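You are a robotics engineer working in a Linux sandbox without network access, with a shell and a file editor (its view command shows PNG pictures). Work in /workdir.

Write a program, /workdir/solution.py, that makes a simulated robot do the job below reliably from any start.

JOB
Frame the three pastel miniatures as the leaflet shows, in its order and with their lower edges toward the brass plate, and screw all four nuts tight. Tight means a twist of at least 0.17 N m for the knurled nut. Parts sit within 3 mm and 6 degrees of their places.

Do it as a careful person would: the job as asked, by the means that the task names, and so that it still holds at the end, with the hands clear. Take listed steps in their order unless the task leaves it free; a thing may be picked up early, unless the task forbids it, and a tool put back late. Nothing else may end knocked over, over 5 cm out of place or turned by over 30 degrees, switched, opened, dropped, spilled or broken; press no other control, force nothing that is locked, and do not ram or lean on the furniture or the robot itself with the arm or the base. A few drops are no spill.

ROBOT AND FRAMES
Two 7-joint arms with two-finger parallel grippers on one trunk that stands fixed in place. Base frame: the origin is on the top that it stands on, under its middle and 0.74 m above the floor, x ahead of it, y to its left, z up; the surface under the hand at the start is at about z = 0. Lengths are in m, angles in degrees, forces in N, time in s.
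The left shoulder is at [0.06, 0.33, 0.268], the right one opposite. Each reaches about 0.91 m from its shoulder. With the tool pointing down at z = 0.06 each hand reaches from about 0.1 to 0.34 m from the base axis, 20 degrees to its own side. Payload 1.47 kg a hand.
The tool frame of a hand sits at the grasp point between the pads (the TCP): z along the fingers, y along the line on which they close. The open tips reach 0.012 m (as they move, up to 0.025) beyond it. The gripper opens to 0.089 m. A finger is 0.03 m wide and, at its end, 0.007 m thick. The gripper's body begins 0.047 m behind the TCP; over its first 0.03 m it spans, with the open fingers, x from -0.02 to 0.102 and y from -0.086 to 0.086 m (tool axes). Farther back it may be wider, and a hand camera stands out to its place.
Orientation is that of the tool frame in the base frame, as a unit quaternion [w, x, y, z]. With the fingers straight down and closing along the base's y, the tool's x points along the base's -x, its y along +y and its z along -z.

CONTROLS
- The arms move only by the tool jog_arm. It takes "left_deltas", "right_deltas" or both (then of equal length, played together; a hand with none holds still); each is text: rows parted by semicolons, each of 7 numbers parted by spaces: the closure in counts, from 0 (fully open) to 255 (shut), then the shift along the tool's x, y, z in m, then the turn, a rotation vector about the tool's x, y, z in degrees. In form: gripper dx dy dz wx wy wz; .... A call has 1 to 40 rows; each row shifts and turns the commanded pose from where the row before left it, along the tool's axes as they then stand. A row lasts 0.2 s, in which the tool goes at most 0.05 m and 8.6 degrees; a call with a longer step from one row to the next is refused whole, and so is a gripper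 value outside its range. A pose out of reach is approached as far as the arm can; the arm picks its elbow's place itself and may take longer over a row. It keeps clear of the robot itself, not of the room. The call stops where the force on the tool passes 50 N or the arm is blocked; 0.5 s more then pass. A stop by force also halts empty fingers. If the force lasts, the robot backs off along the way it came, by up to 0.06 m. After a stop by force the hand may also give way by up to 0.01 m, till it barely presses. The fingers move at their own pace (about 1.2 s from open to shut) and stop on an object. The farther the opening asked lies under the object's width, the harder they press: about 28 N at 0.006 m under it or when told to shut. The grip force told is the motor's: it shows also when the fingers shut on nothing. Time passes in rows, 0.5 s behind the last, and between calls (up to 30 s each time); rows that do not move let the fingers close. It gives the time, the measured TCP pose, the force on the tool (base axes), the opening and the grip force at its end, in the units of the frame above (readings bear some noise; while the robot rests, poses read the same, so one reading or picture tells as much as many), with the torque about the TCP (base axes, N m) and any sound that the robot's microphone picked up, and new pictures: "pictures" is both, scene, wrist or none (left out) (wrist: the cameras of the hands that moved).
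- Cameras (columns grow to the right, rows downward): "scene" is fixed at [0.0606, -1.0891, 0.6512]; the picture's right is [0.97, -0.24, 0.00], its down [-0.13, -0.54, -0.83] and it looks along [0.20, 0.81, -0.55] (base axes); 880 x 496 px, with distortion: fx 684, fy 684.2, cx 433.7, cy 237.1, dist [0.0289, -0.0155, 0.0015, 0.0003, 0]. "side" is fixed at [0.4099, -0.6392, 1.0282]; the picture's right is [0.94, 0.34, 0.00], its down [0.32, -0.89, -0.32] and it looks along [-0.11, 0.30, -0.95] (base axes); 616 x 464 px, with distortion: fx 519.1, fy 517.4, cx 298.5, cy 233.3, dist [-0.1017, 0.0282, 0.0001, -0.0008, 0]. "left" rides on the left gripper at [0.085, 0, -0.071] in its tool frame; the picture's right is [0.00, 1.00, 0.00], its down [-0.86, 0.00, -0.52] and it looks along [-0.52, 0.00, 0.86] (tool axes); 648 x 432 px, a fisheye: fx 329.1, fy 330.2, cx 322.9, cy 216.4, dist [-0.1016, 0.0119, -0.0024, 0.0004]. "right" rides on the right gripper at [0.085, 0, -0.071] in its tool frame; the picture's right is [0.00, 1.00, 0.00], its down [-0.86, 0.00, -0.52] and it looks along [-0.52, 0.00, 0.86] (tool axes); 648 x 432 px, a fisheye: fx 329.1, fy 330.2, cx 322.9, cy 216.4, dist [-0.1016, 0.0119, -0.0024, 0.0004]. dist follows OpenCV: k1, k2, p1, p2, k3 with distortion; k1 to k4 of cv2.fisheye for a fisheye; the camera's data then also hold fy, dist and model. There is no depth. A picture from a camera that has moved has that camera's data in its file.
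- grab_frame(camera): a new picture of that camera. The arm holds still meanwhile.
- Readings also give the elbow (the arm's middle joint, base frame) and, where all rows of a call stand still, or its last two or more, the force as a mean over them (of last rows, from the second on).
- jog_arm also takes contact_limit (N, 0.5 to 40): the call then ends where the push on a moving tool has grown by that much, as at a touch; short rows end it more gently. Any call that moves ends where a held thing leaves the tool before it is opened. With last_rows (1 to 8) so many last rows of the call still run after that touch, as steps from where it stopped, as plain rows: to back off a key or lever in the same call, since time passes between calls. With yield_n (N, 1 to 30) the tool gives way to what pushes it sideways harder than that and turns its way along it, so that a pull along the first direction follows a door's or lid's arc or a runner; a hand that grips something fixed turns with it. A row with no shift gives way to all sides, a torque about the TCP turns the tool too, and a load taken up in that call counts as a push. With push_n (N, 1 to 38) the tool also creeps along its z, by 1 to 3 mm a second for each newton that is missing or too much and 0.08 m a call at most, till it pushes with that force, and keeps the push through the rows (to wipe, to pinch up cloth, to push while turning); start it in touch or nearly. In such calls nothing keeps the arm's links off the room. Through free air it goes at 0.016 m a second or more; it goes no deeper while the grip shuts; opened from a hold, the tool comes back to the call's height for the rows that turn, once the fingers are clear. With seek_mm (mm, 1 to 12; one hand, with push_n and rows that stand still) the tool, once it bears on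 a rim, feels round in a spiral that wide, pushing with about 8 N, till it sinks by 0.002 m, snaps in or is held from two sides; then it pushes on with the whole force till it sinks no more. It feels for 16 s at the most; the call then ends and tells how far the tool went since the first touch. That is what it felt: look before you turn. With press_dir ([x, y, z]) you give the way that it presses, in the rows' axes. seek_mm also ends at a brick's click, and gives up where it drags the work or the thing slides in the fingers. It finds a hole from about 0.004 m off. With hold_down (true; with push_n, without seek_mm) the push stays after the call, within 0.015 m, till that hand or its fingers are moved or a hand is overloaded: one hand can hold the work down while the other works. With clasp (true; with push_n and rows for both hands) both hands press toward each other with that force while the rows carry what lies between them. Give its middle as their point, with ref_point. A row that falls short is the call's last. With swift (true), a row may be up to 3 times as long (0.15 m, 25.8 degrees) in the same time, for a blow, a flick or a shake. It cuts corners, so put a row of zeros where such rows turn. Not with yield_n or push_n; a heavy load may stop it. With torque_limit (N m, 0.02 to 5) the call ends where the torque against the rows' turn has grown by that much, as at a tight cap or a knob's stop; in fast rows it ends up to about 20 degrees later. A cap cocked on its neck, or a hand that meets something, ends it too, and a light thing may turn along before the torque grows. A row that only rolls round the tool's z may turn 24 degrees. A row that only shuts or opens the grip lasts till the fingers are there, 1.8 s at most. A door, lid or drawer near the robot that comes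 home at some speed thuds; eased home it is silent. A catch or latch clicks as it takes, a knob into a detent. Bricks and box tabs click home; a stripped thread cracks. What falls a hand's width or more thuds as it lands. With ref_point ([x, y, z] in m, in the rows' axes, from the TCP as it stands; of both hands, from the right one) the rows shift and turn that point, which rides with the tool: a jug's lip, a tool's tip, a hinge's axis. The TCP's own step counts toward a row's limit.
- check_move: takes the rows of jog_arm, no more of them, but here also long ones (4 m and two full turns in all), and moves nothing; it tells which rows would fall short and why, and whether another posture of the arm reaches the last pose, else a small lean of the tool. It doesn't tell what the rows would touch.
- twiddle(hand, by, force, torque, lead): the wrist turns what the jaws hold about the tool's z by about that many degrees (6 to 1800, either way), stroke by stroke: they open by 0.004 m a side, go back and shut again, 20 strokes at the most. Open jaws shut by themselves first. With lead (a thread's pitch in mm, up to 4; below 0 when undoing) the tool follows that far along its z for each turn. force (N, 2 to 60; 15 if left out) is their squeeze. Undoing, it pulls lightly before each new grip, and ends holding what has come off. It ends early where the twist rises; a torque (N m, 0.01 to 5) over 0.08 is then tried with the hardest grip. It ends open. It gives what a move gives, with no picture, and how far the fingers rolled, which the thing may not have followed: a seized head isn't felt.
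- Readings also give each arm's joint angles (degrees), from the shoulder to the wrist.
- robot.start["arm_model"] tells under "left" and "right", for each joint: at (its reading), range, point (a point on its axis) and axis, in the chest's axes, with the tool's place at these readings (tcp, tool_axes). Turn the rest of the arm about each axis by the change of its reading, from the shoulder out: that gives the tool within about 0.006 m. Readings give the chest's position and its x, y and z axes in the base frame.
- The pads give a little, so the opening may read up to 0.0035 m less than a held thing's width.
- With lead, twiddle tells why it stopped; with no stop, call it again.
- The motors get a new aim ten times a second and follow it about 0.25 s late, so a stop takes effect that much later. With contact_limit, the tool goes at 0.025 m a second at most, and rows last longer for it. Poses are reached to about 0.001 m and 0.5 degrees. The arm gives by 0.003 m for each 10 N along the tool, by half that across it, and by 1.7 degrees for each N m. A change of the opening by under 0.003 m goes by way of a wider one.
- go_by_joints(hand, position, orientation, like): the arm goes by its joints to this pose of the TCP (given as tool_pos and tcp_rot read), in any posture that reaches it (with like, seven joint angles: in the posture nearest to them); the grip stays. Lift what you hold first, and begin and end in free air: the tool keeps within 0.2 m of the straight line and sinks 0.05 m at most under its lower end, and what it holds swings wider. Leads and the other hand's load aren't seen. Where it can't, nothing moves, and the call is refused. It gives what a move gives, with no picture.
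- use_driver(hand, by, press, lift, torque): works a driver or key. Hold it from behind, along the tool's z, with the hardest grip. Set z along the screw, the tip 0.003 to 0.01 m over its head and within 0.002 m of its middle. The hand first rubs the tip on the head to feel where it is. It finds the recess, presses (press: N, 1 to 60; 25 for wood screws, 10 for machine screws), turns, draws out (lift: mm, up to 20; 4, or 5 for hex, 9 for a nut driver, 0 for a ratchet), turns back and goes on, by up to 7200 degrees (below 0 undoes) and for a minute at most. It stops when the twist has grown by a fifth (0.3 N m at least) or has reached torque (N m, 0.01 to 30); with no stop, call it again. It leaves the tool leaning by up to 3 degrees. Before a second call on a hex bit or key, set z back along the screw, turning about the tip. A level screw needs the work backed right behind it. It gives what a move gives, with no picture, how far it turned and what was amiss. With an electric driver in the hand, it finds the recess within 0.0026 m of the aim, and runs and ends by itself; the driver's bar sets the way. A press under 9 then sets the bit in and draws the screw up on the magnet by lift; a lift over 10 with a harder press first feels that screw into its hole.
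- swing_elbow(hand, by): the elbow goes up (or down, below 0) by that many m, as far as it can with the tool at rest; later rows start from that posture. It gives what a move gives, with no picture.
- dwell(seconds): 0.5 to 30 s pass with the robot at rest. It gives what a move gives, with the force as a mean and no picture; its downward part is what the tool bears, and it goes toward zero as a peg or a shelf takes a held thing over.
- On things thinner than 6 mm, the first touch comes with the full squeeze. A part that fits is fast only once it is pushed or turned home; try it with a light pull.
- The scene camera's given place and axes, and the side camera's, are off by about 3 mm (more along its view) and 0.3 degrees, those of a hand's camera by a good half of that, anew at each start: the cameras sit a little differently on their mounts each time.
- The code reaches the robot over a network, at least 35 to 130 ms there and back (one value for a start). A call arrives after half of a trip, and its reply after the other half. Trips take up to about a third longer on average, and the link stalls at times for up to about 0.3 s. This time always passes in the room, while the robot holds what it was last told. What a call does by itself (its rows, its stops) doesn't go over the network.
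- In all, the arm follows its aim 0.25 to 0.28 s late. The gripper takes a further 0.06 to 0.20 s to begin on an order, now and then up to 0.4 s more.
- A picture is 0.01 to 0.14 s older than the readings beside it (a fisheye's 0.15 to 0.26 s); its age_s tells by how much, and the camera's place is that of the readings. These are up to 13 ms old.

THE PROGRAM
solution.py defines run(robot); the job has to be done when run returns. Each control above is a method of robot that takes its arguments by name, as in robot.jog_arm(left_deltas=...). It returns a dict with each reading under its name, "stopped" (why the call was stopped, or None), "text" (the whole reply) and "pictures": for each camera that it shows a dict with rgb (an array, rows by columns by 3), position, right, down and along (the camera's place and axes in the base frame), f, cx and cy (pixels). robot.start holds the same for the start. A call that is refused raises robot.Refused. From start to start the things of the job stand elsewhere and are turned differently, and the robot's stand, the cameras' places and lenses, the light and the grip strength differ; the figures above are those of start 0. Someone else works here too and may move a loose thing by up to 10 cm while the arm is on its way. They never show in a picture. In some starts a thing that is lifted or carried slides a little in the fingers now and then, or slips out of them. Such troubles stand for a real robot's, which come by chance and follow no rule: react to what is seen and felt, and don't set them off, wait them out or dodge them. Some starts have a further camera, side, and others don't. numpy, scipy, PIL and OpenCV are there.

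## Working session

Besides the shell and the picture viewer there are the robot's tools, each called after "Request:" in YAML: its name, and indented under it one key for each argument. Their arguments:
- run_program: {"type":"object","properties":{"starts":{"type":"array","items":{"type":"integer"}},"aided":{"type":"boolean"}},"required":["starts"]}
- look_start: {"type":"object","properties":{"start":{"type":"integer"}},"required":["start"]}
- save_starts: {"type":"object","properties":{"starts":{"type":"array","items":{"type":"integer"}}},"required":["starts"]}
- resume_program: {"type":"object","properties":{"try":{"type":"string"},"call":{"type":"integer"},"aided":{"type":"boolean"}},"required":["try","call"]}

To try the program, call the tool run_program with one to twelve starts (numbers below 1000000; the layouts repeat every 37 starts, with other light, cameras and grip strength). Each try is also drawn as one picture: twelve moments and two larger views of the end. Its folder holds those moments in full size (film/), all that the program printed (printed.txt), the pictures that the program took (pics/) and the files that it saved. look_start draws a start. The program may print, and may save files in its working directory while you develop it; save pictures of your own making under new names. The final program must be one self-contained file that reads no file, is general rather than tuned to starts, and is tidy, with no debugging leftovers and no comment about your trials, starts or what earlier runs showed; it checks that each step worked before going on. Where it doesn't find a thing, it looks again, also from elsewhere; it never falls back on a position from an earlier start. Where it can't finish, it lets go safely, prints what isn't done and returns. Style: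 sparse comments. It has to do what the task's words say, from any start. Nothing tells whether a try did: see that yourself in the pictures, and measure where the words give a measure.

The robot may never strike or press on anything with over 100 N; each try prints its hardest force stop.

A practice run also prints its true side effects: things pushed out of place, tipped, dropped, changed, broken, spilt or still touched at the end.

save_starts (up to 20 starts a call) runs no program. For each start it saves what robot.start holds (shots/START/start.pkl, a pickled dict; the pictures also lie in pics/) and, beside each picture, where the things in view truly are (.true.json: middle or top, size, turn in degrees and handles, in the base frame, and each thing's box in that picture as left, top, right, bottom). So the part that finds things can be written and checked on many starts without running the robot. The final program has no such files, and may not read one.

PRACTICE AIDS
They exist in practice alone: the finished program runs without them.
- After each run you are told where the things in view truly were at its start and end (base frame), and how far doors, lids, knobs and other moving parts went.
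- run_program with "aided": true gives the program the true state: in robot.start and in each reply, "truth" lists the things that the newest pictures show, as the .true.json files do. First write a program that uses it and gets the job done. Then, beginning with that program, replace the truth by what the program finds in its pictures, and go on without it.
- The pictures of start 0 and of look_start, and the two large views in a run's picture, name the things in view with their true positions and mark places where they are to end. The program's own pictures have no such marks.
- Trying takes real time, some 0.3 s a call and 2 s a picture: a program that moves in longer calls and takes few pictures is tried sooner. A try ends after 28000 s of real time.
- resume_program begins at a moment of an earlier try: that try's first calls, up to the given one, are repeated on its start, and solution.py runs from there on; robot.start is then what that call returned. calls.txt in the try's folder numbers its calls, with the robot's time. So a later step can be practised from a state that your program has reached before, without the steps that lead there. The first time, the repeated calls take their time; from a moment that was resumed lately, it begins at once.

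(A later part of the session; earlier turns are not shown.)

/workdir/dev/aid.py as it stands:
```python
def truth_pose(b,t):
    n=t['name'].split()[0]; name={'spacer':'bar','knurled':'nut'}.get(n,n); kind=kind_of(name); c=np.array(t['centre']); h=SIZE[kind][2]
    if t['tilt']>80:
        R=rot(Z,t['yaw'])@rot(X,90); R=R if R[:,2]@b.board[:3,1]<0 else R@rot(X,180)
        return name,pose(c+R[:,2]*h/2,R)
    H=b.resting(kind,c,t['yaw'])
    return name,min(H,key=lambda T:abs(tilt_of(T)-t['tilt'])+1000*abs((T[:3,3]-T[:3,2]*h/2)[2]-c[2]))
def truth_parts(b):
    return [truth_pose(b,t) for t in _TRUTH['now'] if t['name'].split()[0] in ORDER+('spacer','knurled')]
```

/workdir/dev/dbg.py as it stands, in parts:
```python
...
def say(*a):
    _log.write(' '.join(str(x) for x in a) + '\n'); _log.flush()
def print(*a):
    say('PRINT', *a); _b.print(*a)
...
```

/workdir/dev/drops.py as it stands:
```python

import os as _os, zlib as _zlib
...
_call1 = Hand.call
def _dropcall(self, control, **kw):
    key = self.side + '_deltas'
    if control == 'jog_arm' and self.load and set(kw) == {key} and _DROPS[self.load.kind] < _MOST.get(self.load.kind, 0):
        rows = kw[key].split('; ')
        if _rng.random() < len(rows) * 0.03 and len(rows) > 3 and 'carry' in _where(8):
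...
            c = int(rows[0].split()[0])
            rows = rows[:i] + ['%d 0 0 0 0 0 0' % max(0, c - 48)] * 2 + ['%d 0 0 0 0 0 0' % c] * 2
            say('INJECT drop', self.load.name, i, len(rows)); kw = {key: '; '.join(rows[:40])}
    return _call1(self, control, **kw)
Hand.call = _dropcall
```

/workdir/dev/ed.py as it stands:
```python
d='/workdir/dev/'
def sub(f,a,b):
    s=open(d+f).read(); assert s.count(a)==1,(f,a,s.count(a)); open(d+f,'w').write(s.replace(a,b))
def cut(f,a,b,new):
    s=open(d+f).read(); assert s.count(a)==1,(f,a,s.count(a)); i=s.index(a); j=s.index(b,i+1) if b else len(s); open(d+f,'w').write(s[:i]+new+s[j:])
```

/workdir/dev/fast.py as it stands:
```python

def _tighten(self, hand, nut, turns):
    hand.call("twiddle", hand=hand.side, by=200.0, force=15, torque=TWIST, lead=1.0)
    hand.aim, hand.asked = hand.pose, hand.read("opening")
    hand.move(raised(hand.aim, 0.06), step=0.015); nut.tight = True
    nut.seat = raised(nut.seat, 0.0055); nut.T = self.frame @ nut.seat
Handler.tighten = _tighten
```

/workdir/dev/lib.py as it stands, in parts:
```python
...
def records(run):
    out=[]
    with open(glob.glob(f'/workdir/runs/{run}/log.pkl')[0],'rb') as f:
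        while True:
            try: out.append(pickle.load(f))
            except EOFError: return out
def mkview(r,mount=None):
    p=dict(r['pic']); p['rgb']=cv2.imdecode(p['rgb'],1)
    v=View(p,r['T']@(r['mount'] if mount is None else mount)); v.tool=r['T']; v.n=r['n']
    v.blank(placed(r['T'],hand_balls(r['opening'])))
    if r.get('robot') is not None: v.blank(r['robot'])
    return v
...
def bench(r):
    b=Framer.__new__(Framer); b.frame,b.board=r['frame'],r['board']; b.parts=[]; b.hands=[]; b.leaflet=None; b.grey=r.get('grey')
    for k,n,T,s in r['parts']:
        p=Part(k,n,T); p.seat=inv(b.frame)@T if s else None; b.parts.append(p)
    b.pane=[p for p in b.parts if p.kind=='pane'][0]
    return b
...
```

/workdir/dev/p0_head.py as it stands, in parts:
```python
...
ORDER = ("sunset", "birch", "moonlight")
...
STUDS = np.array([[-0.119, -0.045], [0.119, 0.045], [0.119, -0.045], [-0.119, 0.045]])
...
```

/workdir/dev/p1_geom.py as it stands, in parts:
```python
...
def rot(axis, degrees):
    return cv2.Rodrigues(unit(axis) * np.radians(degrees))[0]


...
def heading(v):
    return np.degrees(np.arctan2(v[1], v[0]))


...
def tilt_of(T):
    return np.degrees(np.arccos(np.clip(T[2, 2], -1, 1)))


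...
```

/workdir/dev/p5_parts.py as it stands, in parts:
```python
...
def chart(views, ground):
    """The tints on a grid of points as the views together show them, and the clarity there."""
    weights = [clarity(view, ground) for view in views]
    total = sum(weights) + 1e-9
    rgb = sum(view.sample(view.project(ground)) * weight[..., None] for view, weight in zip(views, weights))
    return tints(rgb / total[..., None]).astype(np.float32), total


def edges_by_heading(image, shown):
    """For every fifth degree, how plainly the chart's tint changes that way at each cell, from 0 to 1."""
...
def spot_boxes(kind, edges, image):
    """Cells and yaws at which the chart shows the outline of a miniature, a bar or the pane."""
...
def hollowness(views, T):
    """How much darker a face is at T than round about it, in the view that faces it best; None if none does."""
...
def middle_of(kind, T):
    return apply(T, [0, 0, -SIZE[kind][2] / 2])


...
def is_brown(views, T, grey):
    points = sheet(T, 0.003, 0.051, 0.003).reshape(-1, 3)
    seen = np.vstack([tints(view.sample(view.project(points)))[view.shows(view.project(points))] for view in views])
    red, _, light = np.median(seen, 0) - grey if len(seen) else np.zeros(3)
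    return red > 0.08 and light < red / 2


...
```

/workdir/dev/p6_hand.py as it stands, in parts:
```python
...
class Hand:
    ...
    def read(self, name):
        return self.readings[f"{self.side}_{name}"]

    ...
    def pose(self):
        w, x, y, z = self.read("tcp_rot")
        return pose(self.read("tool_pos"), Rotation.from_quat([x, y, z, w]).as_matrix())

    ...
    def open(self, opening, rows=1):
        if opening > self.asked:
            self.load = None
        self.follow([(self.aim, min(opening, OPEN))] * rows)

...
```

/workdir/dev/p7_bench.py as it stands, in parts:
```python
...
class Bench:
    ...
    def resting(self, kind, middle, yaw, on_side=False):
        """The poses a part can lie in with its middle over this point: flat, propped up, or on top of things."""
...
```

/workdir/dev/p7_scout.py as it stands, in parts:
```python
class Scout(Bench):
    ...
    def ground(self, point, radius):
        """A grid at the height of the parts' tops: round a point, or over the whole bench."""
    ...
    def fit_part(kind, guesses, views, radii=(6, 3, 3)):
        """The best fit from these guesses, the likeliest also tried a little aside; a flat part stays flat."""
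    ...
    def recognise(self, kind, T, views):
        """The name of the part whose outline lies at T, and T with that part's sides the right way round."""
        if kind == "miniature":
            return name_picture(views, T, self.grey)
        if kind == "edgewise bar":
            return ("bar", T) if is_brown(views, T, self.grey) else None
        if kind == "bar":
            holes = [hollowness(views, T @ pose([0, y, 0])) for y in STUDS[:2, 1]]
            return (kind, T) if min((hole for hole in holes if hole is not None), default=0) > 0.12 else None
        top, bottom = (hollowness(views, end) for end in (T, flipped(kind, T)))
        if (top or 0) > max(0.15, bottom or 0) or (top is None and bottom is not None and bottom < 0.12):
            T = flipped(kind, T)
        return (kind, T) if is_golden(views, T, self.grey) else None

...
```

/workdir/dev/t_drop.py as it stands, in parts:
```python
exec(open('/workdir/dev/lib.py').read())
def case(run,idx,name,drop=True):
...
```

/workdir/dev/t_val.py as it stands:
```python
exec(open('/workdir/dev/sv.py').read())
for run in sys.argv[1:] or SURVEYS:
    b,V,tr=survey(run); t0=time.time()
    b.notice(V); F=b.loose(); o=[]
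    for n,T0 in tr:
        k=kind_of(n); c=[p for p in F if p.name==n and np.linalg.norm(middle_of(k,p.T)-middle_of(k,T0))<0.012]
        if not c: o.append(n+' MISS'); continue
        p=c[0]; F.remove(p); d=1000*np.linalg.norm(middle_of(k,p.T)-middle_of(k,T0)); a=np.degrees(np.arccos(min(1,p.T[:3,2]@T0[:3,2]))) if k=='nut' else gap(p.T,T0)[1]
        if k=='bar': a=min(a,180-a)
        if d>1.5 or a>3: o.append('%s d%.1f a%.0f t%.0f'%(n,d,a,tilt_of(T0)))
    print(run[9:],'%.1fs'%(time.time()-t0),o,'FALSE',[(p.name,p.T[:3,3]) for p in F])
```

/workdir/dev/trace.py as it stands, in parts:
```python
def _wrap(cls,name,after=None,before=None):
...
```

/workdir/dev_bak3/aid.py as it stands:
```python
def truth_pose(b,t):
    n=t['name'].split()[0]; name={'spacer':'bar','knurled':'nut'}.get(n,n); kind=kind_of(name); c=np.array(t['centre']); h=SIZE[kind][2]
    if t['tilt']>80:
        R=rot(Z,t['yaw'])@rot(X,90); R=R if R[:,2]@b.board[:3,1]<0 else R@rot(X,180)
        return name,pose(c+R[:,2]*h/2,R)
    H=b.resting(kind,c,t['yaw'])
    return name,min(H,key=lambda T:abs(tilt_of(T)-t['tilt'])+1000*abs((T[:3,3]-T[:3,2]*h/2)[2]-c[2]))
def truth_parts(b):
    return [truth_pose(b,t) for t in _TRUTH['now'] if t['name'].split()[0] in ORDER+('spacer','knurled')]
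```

View /workdir/v/a.png

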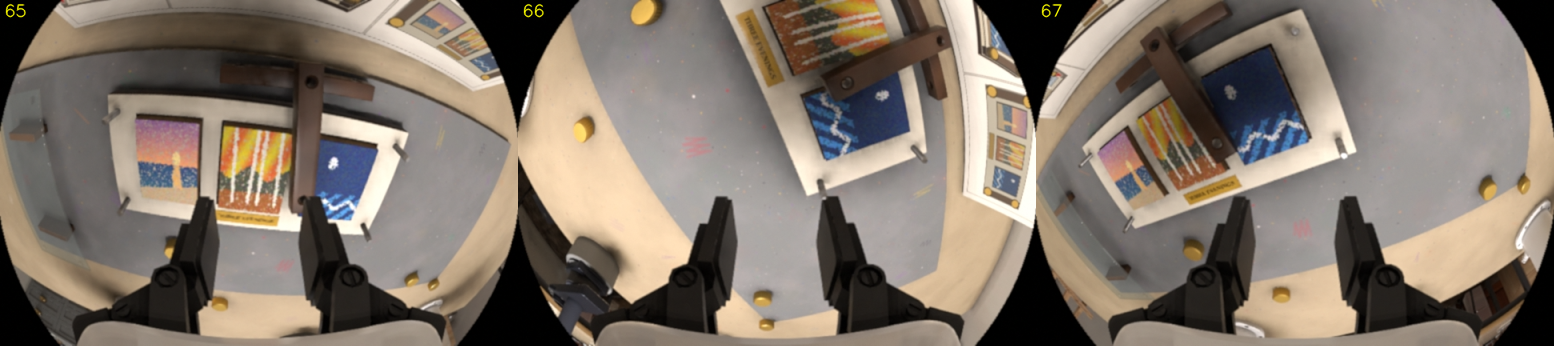

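```bash
cd /workdir; cat > /tmp/b.py <<'E'
exec(open('/workdir/dev/lib.py').read())
R=records('028_start3'); idx=(65,66,67); r=R[65]; b=bench(r); views=[mkview(R[i]) for i in idx]
print([(t['centre'],t['yaw'],t['tilt']) for t in r['truth'] if 'spacer' in t['name']])
g0=b.ground(np.array([0.45,0.12,0.02]),0.15)
for z in (0.028,0.036,0.044):
  g=g0*[1,1,0]+z*Z
  image,clear=chart(views,g); image-=b.grey; e=edges_by_heading(image,clear>1)
  for cell,yaw in spot_boxes('bar',e,image):
        y=yaw+heading(b.board[:3,0]); flat=pose(g[cell],rot(Z,y)); 
        if not is_brown(views,flat,b.grey): print(z,g[cell],yaw,'not brown'); continue
        T,s=b.fit_part('bar',b.resting('bar',g[cell],y),views)
        T2,s2=b.fit_part('bar',[flat@pose(R=rot(X,a*10)@rot(Y,c*28)) for a in (0,1,-1) for c in (0,1,-1)],views,(10,6,3,3))
        print(z,g[cell],yaw,round(s,2),middle_of('bar',T),round(s2,2),middle_of('bar',T2),round(tilt_of(T2)),[hollowness(views,T2@pose([0,y,0])) for y in STUDS[:2,1]])
E
timeout 560 python3 -u /tmp/b.py | sed 's/np.float32//g'| cut -c1-200
```

```text
[([0.51, 0.126, 0.019], -26.0, 90), ([0.468, 0.117, 0.039], -83.0, 9)]
0.028 [0.467 0.116 0.028] 0 0.27 [0.467 0.117 0.037] 0.27 [0.465 0.119 0.024] 31 [(-0.3848648), (0.33701444)]
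0.028 [0.453 0.146 0.028] 165 0.26 [0.453 0.145 0.017] 0.34 [0.452 0.144 0.022] 12 [(0.16173768), (0.055430412)]
0.028 [0.393 0.126 0.028] 105 0.3 [0.393 0.125 0.039] 0.34 [0.396 0.125 0.022] 27 [(0.58688164), (0.28656244)]
0.028 [0.445 0.166 0.028] 170 0.25 [0.445 0.166 0.017] 0.33 [0.443 0.165 0.021] 31 [(-0.0063090324), (-0.033121586)]
0.028 [0.427 0.134 0.028] 10 0.26 [0.426 0.135 0.017] 0.27 [0.427 0.138 0.023] 28 [(0.12894392), (0.237391)]
0.028 [0.449 0.114 0.028] 165 0.21 [0.45  0.113 0.017] 0.27 [0.45  0.118 0.023] 28 [(0.40281177), (0.29603934)]
0.028 [0.427 0.16  0.028] 170 0.27 [0.426 0.161 0.017] 0.32 [0.431 0.16  0.023] 6 [(0.97014976), (-0.2069664)]
0.036 [0.469 0.116 0.036] 10 0.47 [0.468 0.114 0.036] 0.57 [0.469 0.116 0.035] 7 [(-0.14372396), (1.0936096)]
0.036 [0.447 0.172 0.036] 0 0.43 [0.44  0.173 0.04 ] 0.37 [0.444 0.172 0.024] 30 [(0.11405945), (0.120978355)]
0.036 [0.393 0.124 0.036] 105 not brown
0.036 [0.429 0.162 0.036] 170 0.28 [0.431 0.162 0.017] 0.39 [0.432 0.166 0.03 ] 33 [(-0.002810955), (-0.22931623)]
0.036 [0.453 0.146 0.036] 165 0.26 [0.453 0.145 0.017] 0.3 [0.453 0.15  0.03 ] 29 [(0.01847434), (-0.03796482)]
0.036 [0.399 0.176 0.036] 70 0.3 [0.397 0.173 0.017] 0.33 [0.402 0.176 0.03 ] 29 [(0.2642393), (0.25158262)]
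0.036 [0.405 0.102 0.036] 90 not brown
0.044 [0.469 0.116 0.044] 10 0.47 [0.468 0.114 0.036] 0.79 [0.468 0.116 0.039] 7 [(-0.3497553), (1.0782707)]
0.044 [0.393 0.116 0.044] 105 not brown
0.044 [0.455 0.138 0.044] 5 0.28 [0.453 0.138 0.04 ] 0.41 [0.453 0.139 0.037] 29 [(0.24707127), (-0.14466834)]
0.044 [0.487 0.186 0.044] 105 not brown
0.044 [0.451 0.158 0.044] 0 0.29 [0.451 0.158 0.017] 0.4 [0.451 0.157 0.039] 22 [(0.107215405), (-0.084015846)]
0.044 [0.423 0.156 0.044] 160 0.25 [0.424 0.157 0.017] 0.26 [0.425 0.154 0.038] 11 [(-0.057302), (0.32742357)]
0.044 [0.421 0.116 0.044] 85 not brown
```

```bash
cd /workdir/dev && python3 - <<'E'
from ed import *
cut('p7_scout.py','            holes = [','        top, bottom','''            holes = [hollowness(views, T @ pose([0, y, 0])) for y in STUDS[:2, 1]]
            holes = [abs(hole) for hole in holes if hole is not None] or [0]
            return (kind, T) if min(holes) > 0.12 or (max(holes) > 0.3 and is_brown(views, T, self.grey)) else None
''')
E
cat >> drops.py <<'E'
def _odd(s):
    return [(t['name'][:3], (1000 * np.array(t['centre'])).round().astype(int).tolist(), t['tilt']) for t in _TRUTH.get('now', []) if t['name'].split()[0] in ORDER + ('spacer', 'knurled')
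            and not any(p.T is not None and np.linalg.norm(p.middle - t['centre']) < 0.003 for p in s.parts)]
_wrap(Scout, 'look_round', after=lambda s, r, *a: say('  unknown', _odd(s)))
E
sed -i 's/^_wrap(Scout,.notice_perched.*/_wrap(Scout,"notice_perched",before=lambda s,*a:setattr(s,"n0",len(s.parts)),after=lambda s,r,*a:(s.missing() or len(s.parts)>s.n0) and say("  perched; missing",s.missing(),[(p.kind,"%.2f"%p.support,_true(p.kind,p.T)) for p in s.parts[s.n0:]]))/' trace.py
sh mk.sh trace.py fast.py drops.py; cd ..; timeout 500 python3 dev/t_val.py 2>&1 | tail -18 | cut -c1-160
```

```text
0 4.9s [] FALSE []
1 3.6s [] FALSE []
4 5.5s ['nut d1.7 a4 t30'] FALSE []
5 5.6s [] FALSE []
11 4.6s ['nut d1.1 a4 t90'] FALSE []
27 5.2s ['nut d1.1 a4 t36', 'nut d1.4 a11 t90'] FALSE []
3 4.8s [] FALSE []
6 5.9s ['nut d1.4 a7 t36'] FALSE []
10 5.1s ['nut d0.5 a5 t36'] FALSE []
12 5.2s [] FALSE []
15 6.4s ['nut d0.3 a5 t38'] FALSE []
20 4.3s ['nut d0.5 a6 t30'] FALSE []
23 5.6s ['nut d0.7 a6 t30'] FALSE []
26 6.6s [] FALSE []
33 5.8s [] FALSE []
35 4.6s [] FALSE []
```

```bash
cd /workdir && wc -l dev/p[0-9]_*.py && ls runs | tail -8 && cat dev/mk.sh && cat dev/drops.py && cat dev/fast.py && cat dev/trace.py
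```

```text
    30 dev/p0_head.py
   160 dev/p1_geom.py
   134 dev/p2_kin.py
    67 dev/p3_cam.py
   244 dev/p4_fit.py
   173 dev/p5_parts.py
   217 dev/p6_hand.py
   263 dev/p7_bench.py
   232 dev/p7_scout.py
   415 dev/p8_handle.py
   280 dev/p9_job.py
  2215 total
026_start5
027_start33
028_start0
028_start12
028_start20
028_start24
028_start27
028_start3
cd /workdir/dev; cat p[0-9]_*.py dbg.py "$@" > ../solution.py; cd ..; python3 -m py_compile solution.py

import os as _os, zlib as _zlib
_rng = np.random.default_rng(_zlib.crc32(_os.getcwd().encode())); _DROPS = collections.Counter(); _MOST = {'miniature': 2, 'bar': 2, 'nut': 4}
_call1 = Hand.call
def _dropcall(self, control, **kw):
    key = self.side + '_deltas'
    if control == 'jog_arm' and self.load and set(kw) == {key} and _DROPS[self.load.kind] < _MOST.get(self.load.kind, 0):
        rows = kw[key].split('; ')
        if _rng.random() < len(rows) * 0.03 and len(rows) > 3 and 'carry' in _where(8):
            i = min(36, _rng.integers(len(rows) // 3, len(rows) + 3)); _DROPS[self.load.kind] += 1
            c = int(rows[0].split()[0])
            rows = rows[:i] + ['%d 0 0 0 0 0 0' % max(0, c - 48)] * 2 + ['%d 0 0 0 0 0 0' % c] * 2
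            say('INJECT drop', self.load.name, i, len(rows)); kw = {key: '; '.join(rows[:40])}
    return _call1(self, control, **kw)
Hand.call = _dropcall

def _odd(s):
    return [(t['name'][:3], (1000 * np.array(t['centre'])).round().astype(int).tolist(), t['tilt']) for t in _TRUTH.get('now', []) if t['name'].split()[0] in ORDER + ('spacer', 'knurled')
            and not any(p.T is not None and np.linalg.norm(p.middle - t['centre']) < 0.003 for p in s.parts)]
_wrap(Scout, 'look_round', after=lambda s, r, *a: say('  unknown', _odd(s)))

def _tighten(self, hand, nut, turns):
    hand.call("twiddle", hand=hand.side, by=200.0, force=15, torque=TWIST, lead=1.0)
    hand.aim, hand.asked = hand.pose, hand.read("opening")
    hand.move(raised(hand.aim, 0.06), step=0.015); nut.tight = True
    nut.seat = raised(nut.seat, 0.0055); nut.T = self.frame @ nut.seat
Handler.tighten = _tighten

def _wrap(cls,name,after=None,before=None):
    f=getattr(cls,name)
    def g(self,*a,**k):
        if before: before(self,*a,**k)
        try: r=f(self,*a,**k)
        except Trouble as e:
            if not getattr(e,'told',0): say('TROUBLE in',name,e); e.told=1
            raise
        if after: after(self,r,*a,**k)
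        return r
    g.__name__='_g'; g.__code__=g.__code__.replace(co_name='_g'); setattr(cls,name,g)
def _true(kind,T):
    c=[t for t in _TRUTH.get('now',[]) if kind_of({'spacer':'bar','knurled':'nut','acrylic':'pane'}.get(t['name'].split()[0],t['name'].split()[0]))==kind.split()[-1]]
    if not c or T is None: return ''
    m=middle_of(kind,T); t=min(c,key=lambda t:np.linalg.norm(m-t['centre'])); return 'off %s yaw %.0f/%.0f tilt %.0f/%d'%((1000*(m-t['centre'])).round(1),heading(T[:3,0]),t['yaw'],tilt_of(T),t['tilt'])
_wrap(Framer,'mount',before=lambda s,p:say('MOUNT',p.name),after=lambda s,r,p:checkpoint(('mounted ' if p.seat is not None else 'moved ')+p.name))
_wrap(Framer,'recover',before=lambda s,p:checkpoint('recover '+p.name,part=s.parts.index(p) if p in s.parts else None))
_wrap(Scout,"notice_perched",before=lambda s,*a:setattr(s,"n0",len(s.parts)),after=lambda s,r,*a:(s.missing() or len(s.parts)>s.n0) and say("  perched; missing",s.missing(),[(p.kind,"%.2f"%p.support,_true(p.kind,p.T)) for p in s.parts[s.n0:]]))
_wrap(Scout,'survey',after=lambda s,r:(say('PANE',err(s.pane.T,s.stand),'BOARD',err(s.board,level(s.frame,0)),s.leaflet is not None),checkpoint('surveyed')))
_wrap(Scout,'notice',after=lambda s,r,*a,**k:say('  loose',' '.join('%s%s%s'%(p.name[:3]+'E'*(p.kind[0]=='e'),(1000*p.middle).round().astype(int),'t%.0f'%tilt_of(p.T) if tilt_of(p.T)>1 else '') for p in s.loose())))
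_wrap(Scout,'locate',after=lambda s,r,p,*a:say('  located',p.name,_true(p.kind,p.T)))
_wrap(Scout,'find_pane',after=lambda s,r,*a:say('  pane found',r,_true('pane',s.pane.T)))
_wrap(Handler,'take',after=lambda s,r,p:say('TOOK',p.name,r[0].side,r[0].grip.pitch,'%.1f'%r[0].grip.cost,r[1]))
_g0=Handler.gauge; Handler.gauge=lambda s,h,v:_g0(h,v)
_wrap(Handler,'gauge',before=lambda s,h,v:setattr(h,'h0',h.hold),after=lambda s,r,h,v:say('  gauged',h.load.name,'SLID' if gap(h.hold,h.h0)[0]>0.002 or gap(h.hold,h.h0)[1]>3 else '',err(h.pose@h.hold,h.pose@h.h0),_true(h.load.kind,h.pose@h.hold)))
_wrap(Handler,'sits',after=lambda s,r,p,v:r or say('  not sitting',p.name,_true(p.kind,p.T)))
_wrap(Framer,'watch_pane',before=lambda s,h:setattr(h,'h0',h.hold),after=lambda s,r,h:say('  watched',err(h.pose@h.hold,h.pose@h.h0),_true('pane',h.pose@h.hold)))
_wrap(Framer,'hook_pane',after=lambda s,r,*a:say('HOOKED',r))
_wrap(Framer,'take_pane',after=lambda s,r:(say('TOOK pane',r.side,r.grip.skew),checkpoint('pane held')))
_wrap(Framer,'touch',after=lambda s,r,*a:say('TOUCH height %.4f'%r))
for _n in ('drag','retighten','insert','screw_on','lay_down','lay_pane','look_round','check_seats'): _wrap(Framer,_n,before=lambda s,*a,_n=_n:say('  >',_n))
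_wrap(Hand,'arrive',before=lambda s,g,r:gap(g,s.pose)[0]>0.003 and say('  ARRIVE off',(1000*(s.pose-g)[:3,3]).round(1),_where(8)))
_run0=run
def run(robot):
    try: _run0(robot)
    except Exception: say('CRASH',_tb.format_exc()); _b.print('CRASH',_tb.format_exc()[-300:])
    say('END real %.0fs cpu %.0fs undone %s'%(_time.time()-_T0,_time.process_time(),_BENCH[0].undone()))
```

```bash
cd /workdir && cat dev/p0_head.py dev/p1_geom.py dev/p2_kin.py dev/p3_cam.py
```

```text
"""Frames three miniatures: sets them into their windows, adds the spacer bars and the pane, tightens the nuts."""
import collections
import contextlib
import copy
import itertools

import cv2
import numpy as np
from scipy.spatial import ConvexHull
from scipy.spatial.transform import Rotation

X, Y, Z = np.eye(3)

# Lengths in m, angles in degrees. A part's origin is the middle of its top face, with x across it and y
# toward its upper edge. The frame's origin is on its mat: x along the windows, y away from the brass plate.
SIZE = {"miniature": (0.054, 0.076, 0.011), "bar": (0.018, 0.116, 0.013), "edgewise bar": (0.013, 0.116, 0.018),
        "nut": (0.025, 0.025, 0.016), "pane": (0.26, 0.12, 0.004), "frame": (0.26, 0.12, 0.015)}
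ORDER = ("sunset", "birch", "moonlight")
NEEDED = {**dict.fromkeys(ORDER, 1), "bar": 2, "pane": 1, "nut": 4}
BOARD_TOP, MAT_TOP, REST_TOP, STUD_TOP = 0.010, 0.025, 0.038, 0.050
WINDOW_X, WINDOW_Y, WINDOW_HALF, WINDOW_DEPTH = (-0.072, 0.0, 0.072), 0.004, (0.029, 0.040), 0.003
STUDS = np.array([[-0.119, -0.045], [0.119, 0.045], [0.119, -0.045], [-0.119, 0.045]])
BOARD_MIDDLE, BOARD_HALF = np.array([0, -0.055]), np.array([0.38, 0.15])
PANE_STAND = (-0.275, -0.055)
OPEN = 0.0889
THREAD_PITCH, THREAD_TURNS, TWIST = 0.001, 6, 0.24


class Trouble(Exception):
    """A step did not go as planned; whoever catches it looks again."""


# ---------------------------------------------------------------- geometry

def unit(v):
    v = np.asarray(v, float)
    return v / np.maximum(np.linalg.norm(v, axis=-1, keepdims=True), 1e-12)


def rot(axis, degrees):
    return cv2.Rodrigues(unit(axis) * np.radians(degrees))[0]


def rotvec(R):
    return Rotation.from_matrix(R).as_rotvec()


def from_axes(x, y, z):
    return Rotation.from_matrix(np.c_[x, y, z]).as_matrix()


def pose(p=(0, 0, 0), R=None):
    T = np.eye(4)
    T[:3, 3] = p
    if R is not None:
        T[:3, :3] = R
    return T


def inv(T):
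    return pose(-T[:3, :3].T @ T[:3, 3], T[:3, :3].T)


def apply(T, points):
    return np.asarray(points, float) @ T[:3, :3].T + T[:3, 3]


def twist(x):
    return pose(x[:3], cv2.Rodrigues(np.array(x[3:6], float))[0])


def shifted(T, d):
    return pose(d) @ T


def raised(T, height):
    return shifted(T, height * Z)


def turned_about(point, axis, degrees):
    return pose(point, rot(axis, degrees)) @ pose(-np.asarray(point, float))


def heading(v):
    return np.degrees(np.arctan2(v[1], v[0]))


def wrapped(degrees):
    return (degrees + 180) % 360 - 180


def tilt_of(T):
    return np.degrees(np.arccos(np.clip(T[2, 2], -1, 1)))


def level(T, z):
    return pose([T[0, 3], T[1, 3], z], rot(Z, heading(T[:3, 0])))


def gap(A, B):
    return np.linalg.norm(A[:3, 3] - B[:3, 3]), np.degrees(np.linalg.norm(rotvec(A[:3, :3].T @ B[:3, :3])))


def between(A, B, share):
    turn = rotvec(A[:3, :3].T @ B[:3, :3])
    return pose(A[:3, 3] + share * (B[:3, 3] - A[:3, 3]), A[:3, :3] @ cv2.Rodrigues(share * turn)[0])


def downward(yaw):
    """Tool pointing down with its camera toward the given heading."""
    return rot(Z, yaw) @ np.diag([1.0, -1.0, -1.0])


def sheet(T, half_x, half_y, step):
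    """Grid of points on the xy plane of T: the first index runs along x, the second along y."""
    x, y = (np.arange(-round(h / step), round(h / step) + 1) * step for h in (half_x, half_y))
    return apply(T, np.stack(np.broadcast_arrays(x[:, None], y[None, :], 0.0), -1))


def capsule(a, b, radius, n):
    """Balls, as rows of x, y, z, radius, from a to b."""
    return np.c_[np.linspace(a, b, n), np.full(n, radius)]


def placed(T, balls):
    return np.c_[apply(T, balls[:, :3]), balls[:, 3]]


def box(T, size):
    """A box that hangs from the top face at T."""
    half = np.array(size) / 2
    return inv(T @ pose([0, 0, -half[2]])), half


def block(T, low, high):
    low, high = np.array(low, float), np.array(high, float)
    return inv(T @ pose((low + high) / 2)), (high - low) / 2


def in_boxes(points, boxes):
    """The points in each box's own axes, and the boxes' half sizes."""
    back, half = (np.array(column) for column in zip(*boxes))
    return points @ back[:, :3, :3].transpose(0, 2, 1) + back[:, None, :3, 3], half[:, None]


def room_to_boxes(balls, boxes):
    local, half = in_boxes(balls[:, :3], boxes)
    d = np.abs(local) - half
    return (np.linalg.norm(np.maximum(d, 0), axis=2) + np.minimum(d.max(2), 0) - balls[:, 3]).min()


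def room_to_balls(a, b):
    squares = (a[:, :3] ** 2).sum(1)[:, None] + (b[:, :3] ** 2).sum(1) - 2 * a[:, :3] @ b[:, :3].T
    return (np.sqrt(np.maximum(squares, 0)) - a[:, None, 3] - b[:, 3]).min()


def crossings(start, way, half):
    """Where rays enter and leave boxes, in lengths of the way."""
    ends = np.stack([(-half - start) / (way + 1e-12), (half - start) / (way + 1e-12)])
    return ends.min(0).max(2), ends.max(0).min(2)


def behind(eye, points, boxes):
    local, half = in_boxes(np.vstack([eye, points]), boxes)
    enter, leave = crossings(local[:, :1], local[:, 1:] - local[:, :1], half)
    return ((enter < leave) & (enter < 0.995) & (leave > 0)).any(0)


def heights(points, boxes):
    """The height of the topmost box at each point."""
    local, half = in_boxes(np.vstack([0 * Z, Z, points * [1, 1, 0]]), boxes)
    enter, leave = crossings(local[:, 2:], local[:, 1:2] - local[:, :1], half)
    return np.where(enter < leave, leave, 0).max(0)


def settled(foot, middle, half_height, boxes):
    """The pose of a body's middle once its foot, points about the origin, has come to rest on the boxes."""
    up = Z
    for _ in range(2):
        under = middle - half_height * up
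        points = under + foot - np.outer(foot @ up, up)
        points[:, 2] = heights(points, boxes)
        if np.ptp(points[:, 2]) < 1e-4:
            return pose([*middle[:2], points[0, 2] + half_height])
        planes = ConvexHull(np.vstack([points, middle - Z])).equations
        planes = planes[planes[:, 2] > 0.01]
        tops = -(planes[:, :2] @ middle[:2] + planes[:, 3]) / planes[:, 2]
        up = unit(planes[tops.argmin(), :3] * [1, 1, 0] + max(planes[tops.argmin(), 2], 0.7) * Z)
    lean = rot(np.cross(Z, up), np.degrees(np.arccos(min(up[2], 1))))
    return pose([*middle[:2], tops.min() + half_height / up[2]], lean)


# ---------------------------------------------------------------- the robot's shape

class Chain:
    def __init__(self, model, chest):
        self.at = np.radians(model["at"])
        self.low, self.high = (np.radians(model["range"]) + [0.05, -0.05]).T
        self.points = apply(chest, model["point"])
        self.axes = unit(np.array(model["axis"]) @ chest[:3, :3].T)
        self.tool = chest @ pose(model["tcp"], from_axes(*model["tool_axes"]))
        self.cross = np.array([np.cross(np.eye(3), a) for a in self.axes])
        self.square = self.cross @ self.cross
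        self.shoulder = self.points[0]
        self.mirror = np.sign(self.axes[0][2])

    def forward(self, q):
        d = (q - self.at)[:, None, None]
        steps = np.tile(np.eye(4), (7, 1, 1))
        steps[:, :3, :3] += np.sin(d) * self.cross + (1 - np.cos(d)) * self.square
        steps[:, :3, 3] = self.points - np.einsum("nij,nj->ni", steps[:, :3, :3], self.points)
        for i in range(1, 7):
            steps[i] = steps[i - 1] @ steps[i]
        points = np.einsum("nij,nj->ni", steps[:, :3, :3], self.points) + steps[:, :3, 3]
        return steps[6] @ self.tool, points, np.einsum("nij,nj->ni", steps[:, :3, :3], self.axes)

    def solve(self, T, seed):
        q, best = np.clip(seed, self.low, self.high), []
        for _ in range(40):
            now, points, axes = self.forward(q)
            e = np.r_[T[:3, 3] - now[:3, 3], 0.3 * cv2.Rodrigues(T[:3, :3] @ now[:3, :3].T)[0].ravel()]
            best.append(np.linalg.norm(e))
            if best[-1] < 3e-4:
                return q
            if len(best) > 6 and best[-1] > 0.85 * best[-6]:
                break
            J = np.vstack([np.cross(axes, now[:3, 3] - points).T, 0.3 * axes.T])
            for _ in range(2):
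                step = J.T @ np.linalg.solve(J @ J.T + (1e-5 + 0.02 * best[-1]) * np.eye(6), e)
                stuck = (q + step < self.low) | (q + step > self.high)
                if not stuck.any():
                    break
                J = J * np.where(stuck, 0.05, 1)
            q = np.clip(q + step / max(1, np.abs(step).max() / 0.5), self.low, self.high)
        return None

    def seeds(self, T):
        """Joint angles to start a search from: the elbow up first, then swung aside."""
        wrist = T[:3, 3] - 0.27 * T[:3, 2] - self.shoulder
        if not 0.15 < np.linalg.norm(wrist) < 0.76:
            return
        ahead, span = heading(wrist), np.hypot(*wrist[:2])
        for elbow, bent in itertools.product((0, 30, -30, 60, -60, 90, -90), (1, -1)):
            q = np.radians([self.mirror * ahead - 0.5 * elbow, np.interp(span, [0.2, 0.45, 0.7], [-5, 15, 60]), elbow,
                            np.interp(span, [0.2, 0.5, 0.7], [165, 125, 70]), 0, 0, 0])
            straight, _, axes = self.forward(q)
            bend = bent * np.cross(axes[5], straight[:3, 2])
            q[4] = np.arctan2(np.cross(axes[4], bend) @ T[:3, 2], bend @ T[:3, 2])
            if abs(q[4]) > 2.1:
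                continue
            q[5] = bent * np.arccos(np.clip(straight[:3, 2] @ T[:3, 2], -1, 1))
            R = self.forward(q)[0][:3, :3].T @ T[:3, :3]
            q[6] = self.mirror * np.arctan2(R[1, 0] - R[0, 1], R[0, 0] + R[1, 1])
            yield q

    def arcs(self, A, B):
        """Runs of tool poses from A to B that swing round the shoulder and turn mainly about the vertical."""
        foot, turn = self.shoulder * [1, 1, 0], Rotation.from_matrix(B[:3, :3] @ A[:3, :3].T).as_quat()
        ends = np.array([[np.hypot(*p[:2]), heading(p), p[2]] for p in (A[:3, 3] - foot, B[:3, 3] - foot)])
        swing = ends[1, 1] - ends[0, 1]
        twisted = wrapped(2 * np.degrees(np.arctan2(turn[2], turn[3])) - swing)
        for (wider, higher), roll in itertools.product(((0, 0), (0, 0.05), (0.08, 0.03), (-0.08, 0.05), (0, 0.12)),
                                                       (twisted, twisted - np.copysign(360, twisted))):
            n = int(max(abs(swing + roll) / 14, abs(roll) / 14, abs(swing) / 6, gap(A, B)[0] / 0.035, 6))
            tipping, run = pose(R=rot(Z, -swing - roll) @ B[:3, :3]), []
            for share in np.arange(1, n) / n:
                bow = min(1, 4 * share, 4 - 4 * share)
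                span, bearing, z = ends[0] + share * (ends[1] - ends[0]) + [bow * wider, 0, bow * higher]
                run.append(pose(foot + rot(Z, bearing) @ [span, 0, z],
                                rot(Z, share * (swing + roll)) @ between(A, tipping, share)[:3, :3]))
            yield run + [B]

    def balls(self, q):
        """The links from the foot to the wrist."""
        T, p, a = self.forward(q)
        up, fore, side = unit(p[2] - p[1]), self.mirror * a[4], self.mirror * a
        wrist = p[6] - T[:3, 2] * (T[:3, 2] @ (p[6] - p[5]))
        bend = p[5] - 0.19 * fore
        ends = np.array([p[0] - 0.26 * Z, p[0], p[1], p[1] + 0.06 * side[1], p[1] + 0.06 * side[1] + 0.07 * up, p[2],
                         p[3], p[3] - 0.07 * side[3], p[3] - 0.07 * side[3], bend, bend, p[5] - 0.045 * side[5],
                         p[5], wrist, wrist, T[:3, 3] - 0.16 * T[:3, 2]])
        link = LINKS[:, 0].astype(int)
        return T, np.c_[ends[2 * link] + LINKS[:, 1:2] * (ends[2 * link + 1] - ends[2 * link]), LINKS[:, 2]]


LINKS = np.array([(link, share, radius) for link, (radius, n) in enumerate(
    [(0.055, 7), (0.062, 2), (0.06, 5), (0.058, 2), (0.055, 4), (0.045, 6), (0.046, 3), (0.043, 3)])
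    for share in np.linspace(0, 1, n)])
MAST = np.vstack([capsule([0, 0, 0.1], [-0.155, 0, 0.72], 0.022, 22), [[0.012, 0, 0.01, 0.052], [-0.1, 0, 0.9, 0.15]],
                  capsule([-0.09, 0, 0.09], [0.06, 0, 0.09], 0.035, 6)])
MOUNT = pose([0.085, 0, -0.071], from_axes([0, 1, 0], [-0.8564, 0, -0.5163], [-0.5163, 0, 0.8564]))


def linkage(opening):
    return np.arcsin((np.clip(opening, 0, OPEN) / 2 - 0.009) / 0.055)


def reach(opening):
    """How far the finger tips stand out beyond the TCP."""
    return 0.055 * np.cos(linkage(opening)) - 0.0298


def hand_balls(opening):
    """Fingers, gripper body and camera in the tool frame."""
    tip, pad, knee = reach(opening), opening / 2, linkage(opening) + 0.452
    half = [capsule([-0.0115, pad + 0.0035, tip - back], [0.0115, pad + 0.0035, tip - back], 0.0035, 5)
            for back in (0.0035, 0.009, 0.015)]
    half += [capsule([-0.008, pad + 0.007, tip - back], [0.008, pad + 0.007, tip - back], 0.007, 3)
             for back in (0.024, 0.034)]
    half.append(capsule([-0.008, pad + 0.018, tip - 0.05], [0.008, pad + 0.018, tip - 0.05], 0.011, 2))
    y, z = 0.035 + 0.0503 * np.sin(knee), 0.0503 * np.cos(knee) - 0.0909
    half.append(capsule([-0.01, y, z], [0.01, y, z], 0.0065, 3))
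    half.append(capsule([0, 0.016, -0.1], [0, 0.008, -0.15], 0.037, 3))
    half = np.vstack(half)
    return np.vstack([half, half * [1, -1, 1, 1], capsule([0.089, 0, -0.078], [0.045, 0, -0.14], 0.019, 4),
                      [[0.089, 0.008, -0.075, 0.019], [0.089, -0.008, -0.075, 0.019], [-0.05, 0, -0.15, 0.028]]])


def part_balls(kind):
    w, l, t = SIZE[kind]
    if kind == "nut":
        return np.array([[0.005 * np.cos(a), 0.005 * np.sin(a), -t / 2, t / 2] for a in np.arange(6) * np.pi / 3])
    x, y = (np.linspace(-1, 1, int(np.ceil(s / max(t, 0.02))) + 1) * (s - t) / 2 for s in (w, l))
    return np.array([[a, b, -t / 2, t / 2] for a in x for b in y])


# ---------------------------------------------------------------- cameras

class View:
    def __init__(self, picture, T=None):
        self.rgb = np.ascontiguousarray(picture["rgb"][..., :3]).astype(np.float32)
        given = pose(picture["position"], from_axes(picture["right"], picture["down"], picture["along"]))
        self.T = given if T is None else T
        self.focal = np.array([picture["f"], picture.get("fy", picture["f"])])
        self.middle = np.array([picture["cx"], picture["cy"]])
        self.k = np.r_[picture.get("dist", []), np.zeros(5)]
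        self.fisheye = picture.get("model") == "fisheye"
        self.usable = np.zeros(self.rgb.shape[:2], np.uint8)
        self.usable[3:-3, 3:-3] = 1
        if self.fisheye:
            rows, columns = np.indices(self.usable.shape)
            self.usable[np.hypot(columns - self.middle[0], rows - self.middle[1]) > 0.92 * self.focal[0]] = 0
            self.usable[rows > self.middle[1] + 0.51 * self.focal[1]] = 0

    @property
    def eye(self):
        return self.T[:3, 3]

    def project(self, points):
        c, k = (np.asarray(points, float) - self.eye) @ self.T[:3, :3], self.k
        r = np.maximum(np.hypot(c[..., 0], c[..., 1]), 1e-9)
        angle = np.arctan2(r, c[..., 2])
        if self.fisheye:
            t = np.minimum(angle, 1.4)
            flat = c[..., :2] * (t * np.polyval([k[3], k[2], k[1], k[0], 1], t * t) / r)[..., None]
        else:
            flat = c[..., :2] * (np.tan(np.minimum(angle, 0.9)) / r)[..., None]
            x, y = flat[..., 0], flat[..., 1]
            r2 = x * x + y * y
            flat = flat * np.polyval([k[4], k[1], k[0], 1], r2)[..., None] + np.stack(
                [2 * k[2] * x * y + k[3] * (r2 + 2 * x * x), k[2] * (r2 + 2 * y * y) + 2 * k[3] * x * y], -1)
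        return flat * self.focal + self.middle

    def sample(self, pixels, image=None):
        image = self.rgb if image is None else image
        grid = pixels.reshape(len(pixels), -1, 2).astype(np.float32)
        out = cv2.remap(image, grid, None, cv2.INTER_LINEAR, borderMode=cv2.BORDER_CONSTANT)
        return out.reshape(pixels.shape[:-1] + image.shape[2:])

    def shows(self, pixels):
        return self.sample(pixels, self.usable) > 0

    def blank(self, balls):
        """Marks what these balls hide as unusable."""
        way = balls[:, :3] - self.eye
        distance = np.linalg.norm(way, axis=1)
        ahead = (way @ self.T[:3, 2] > 0.2 * distance) & (distance > 1.3 * balls[:, 3])
        across = unit(np.cross(way, self.T[:3, 2] + 1e-3))
        turn = np.linspace(0, 2 * np.pi, 12, endpoint=False)[:, None, None]
        rim = np.cos(turn) * across + np.sin(turn) * np.cross(unit(way), across)
        rim = self.project(balls[:, :3] + rim * (1.05 * balls[:, 3:] + 0.0025))
        for i in np.flatnonzero(ahead):
            cv2.fillConvexPoly(self.usable, np.int32(np.round(rim[:, i])), 0)
        self.usable = cv2.morphologyEx(self.usable, cv2.MORPH_OPEN, np.ones((15, 15), np.uint8))

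    def without(self, points):
        """A copy in which the solid that these points span is unusable."""
        view = copy.copy(self)
        view.usable = self.usable.copy()
        cv2.fillConvexPoly(view.usable, cv2.convexHull(np.int32(np.round(self.project(points)))), 0)
        return view
```

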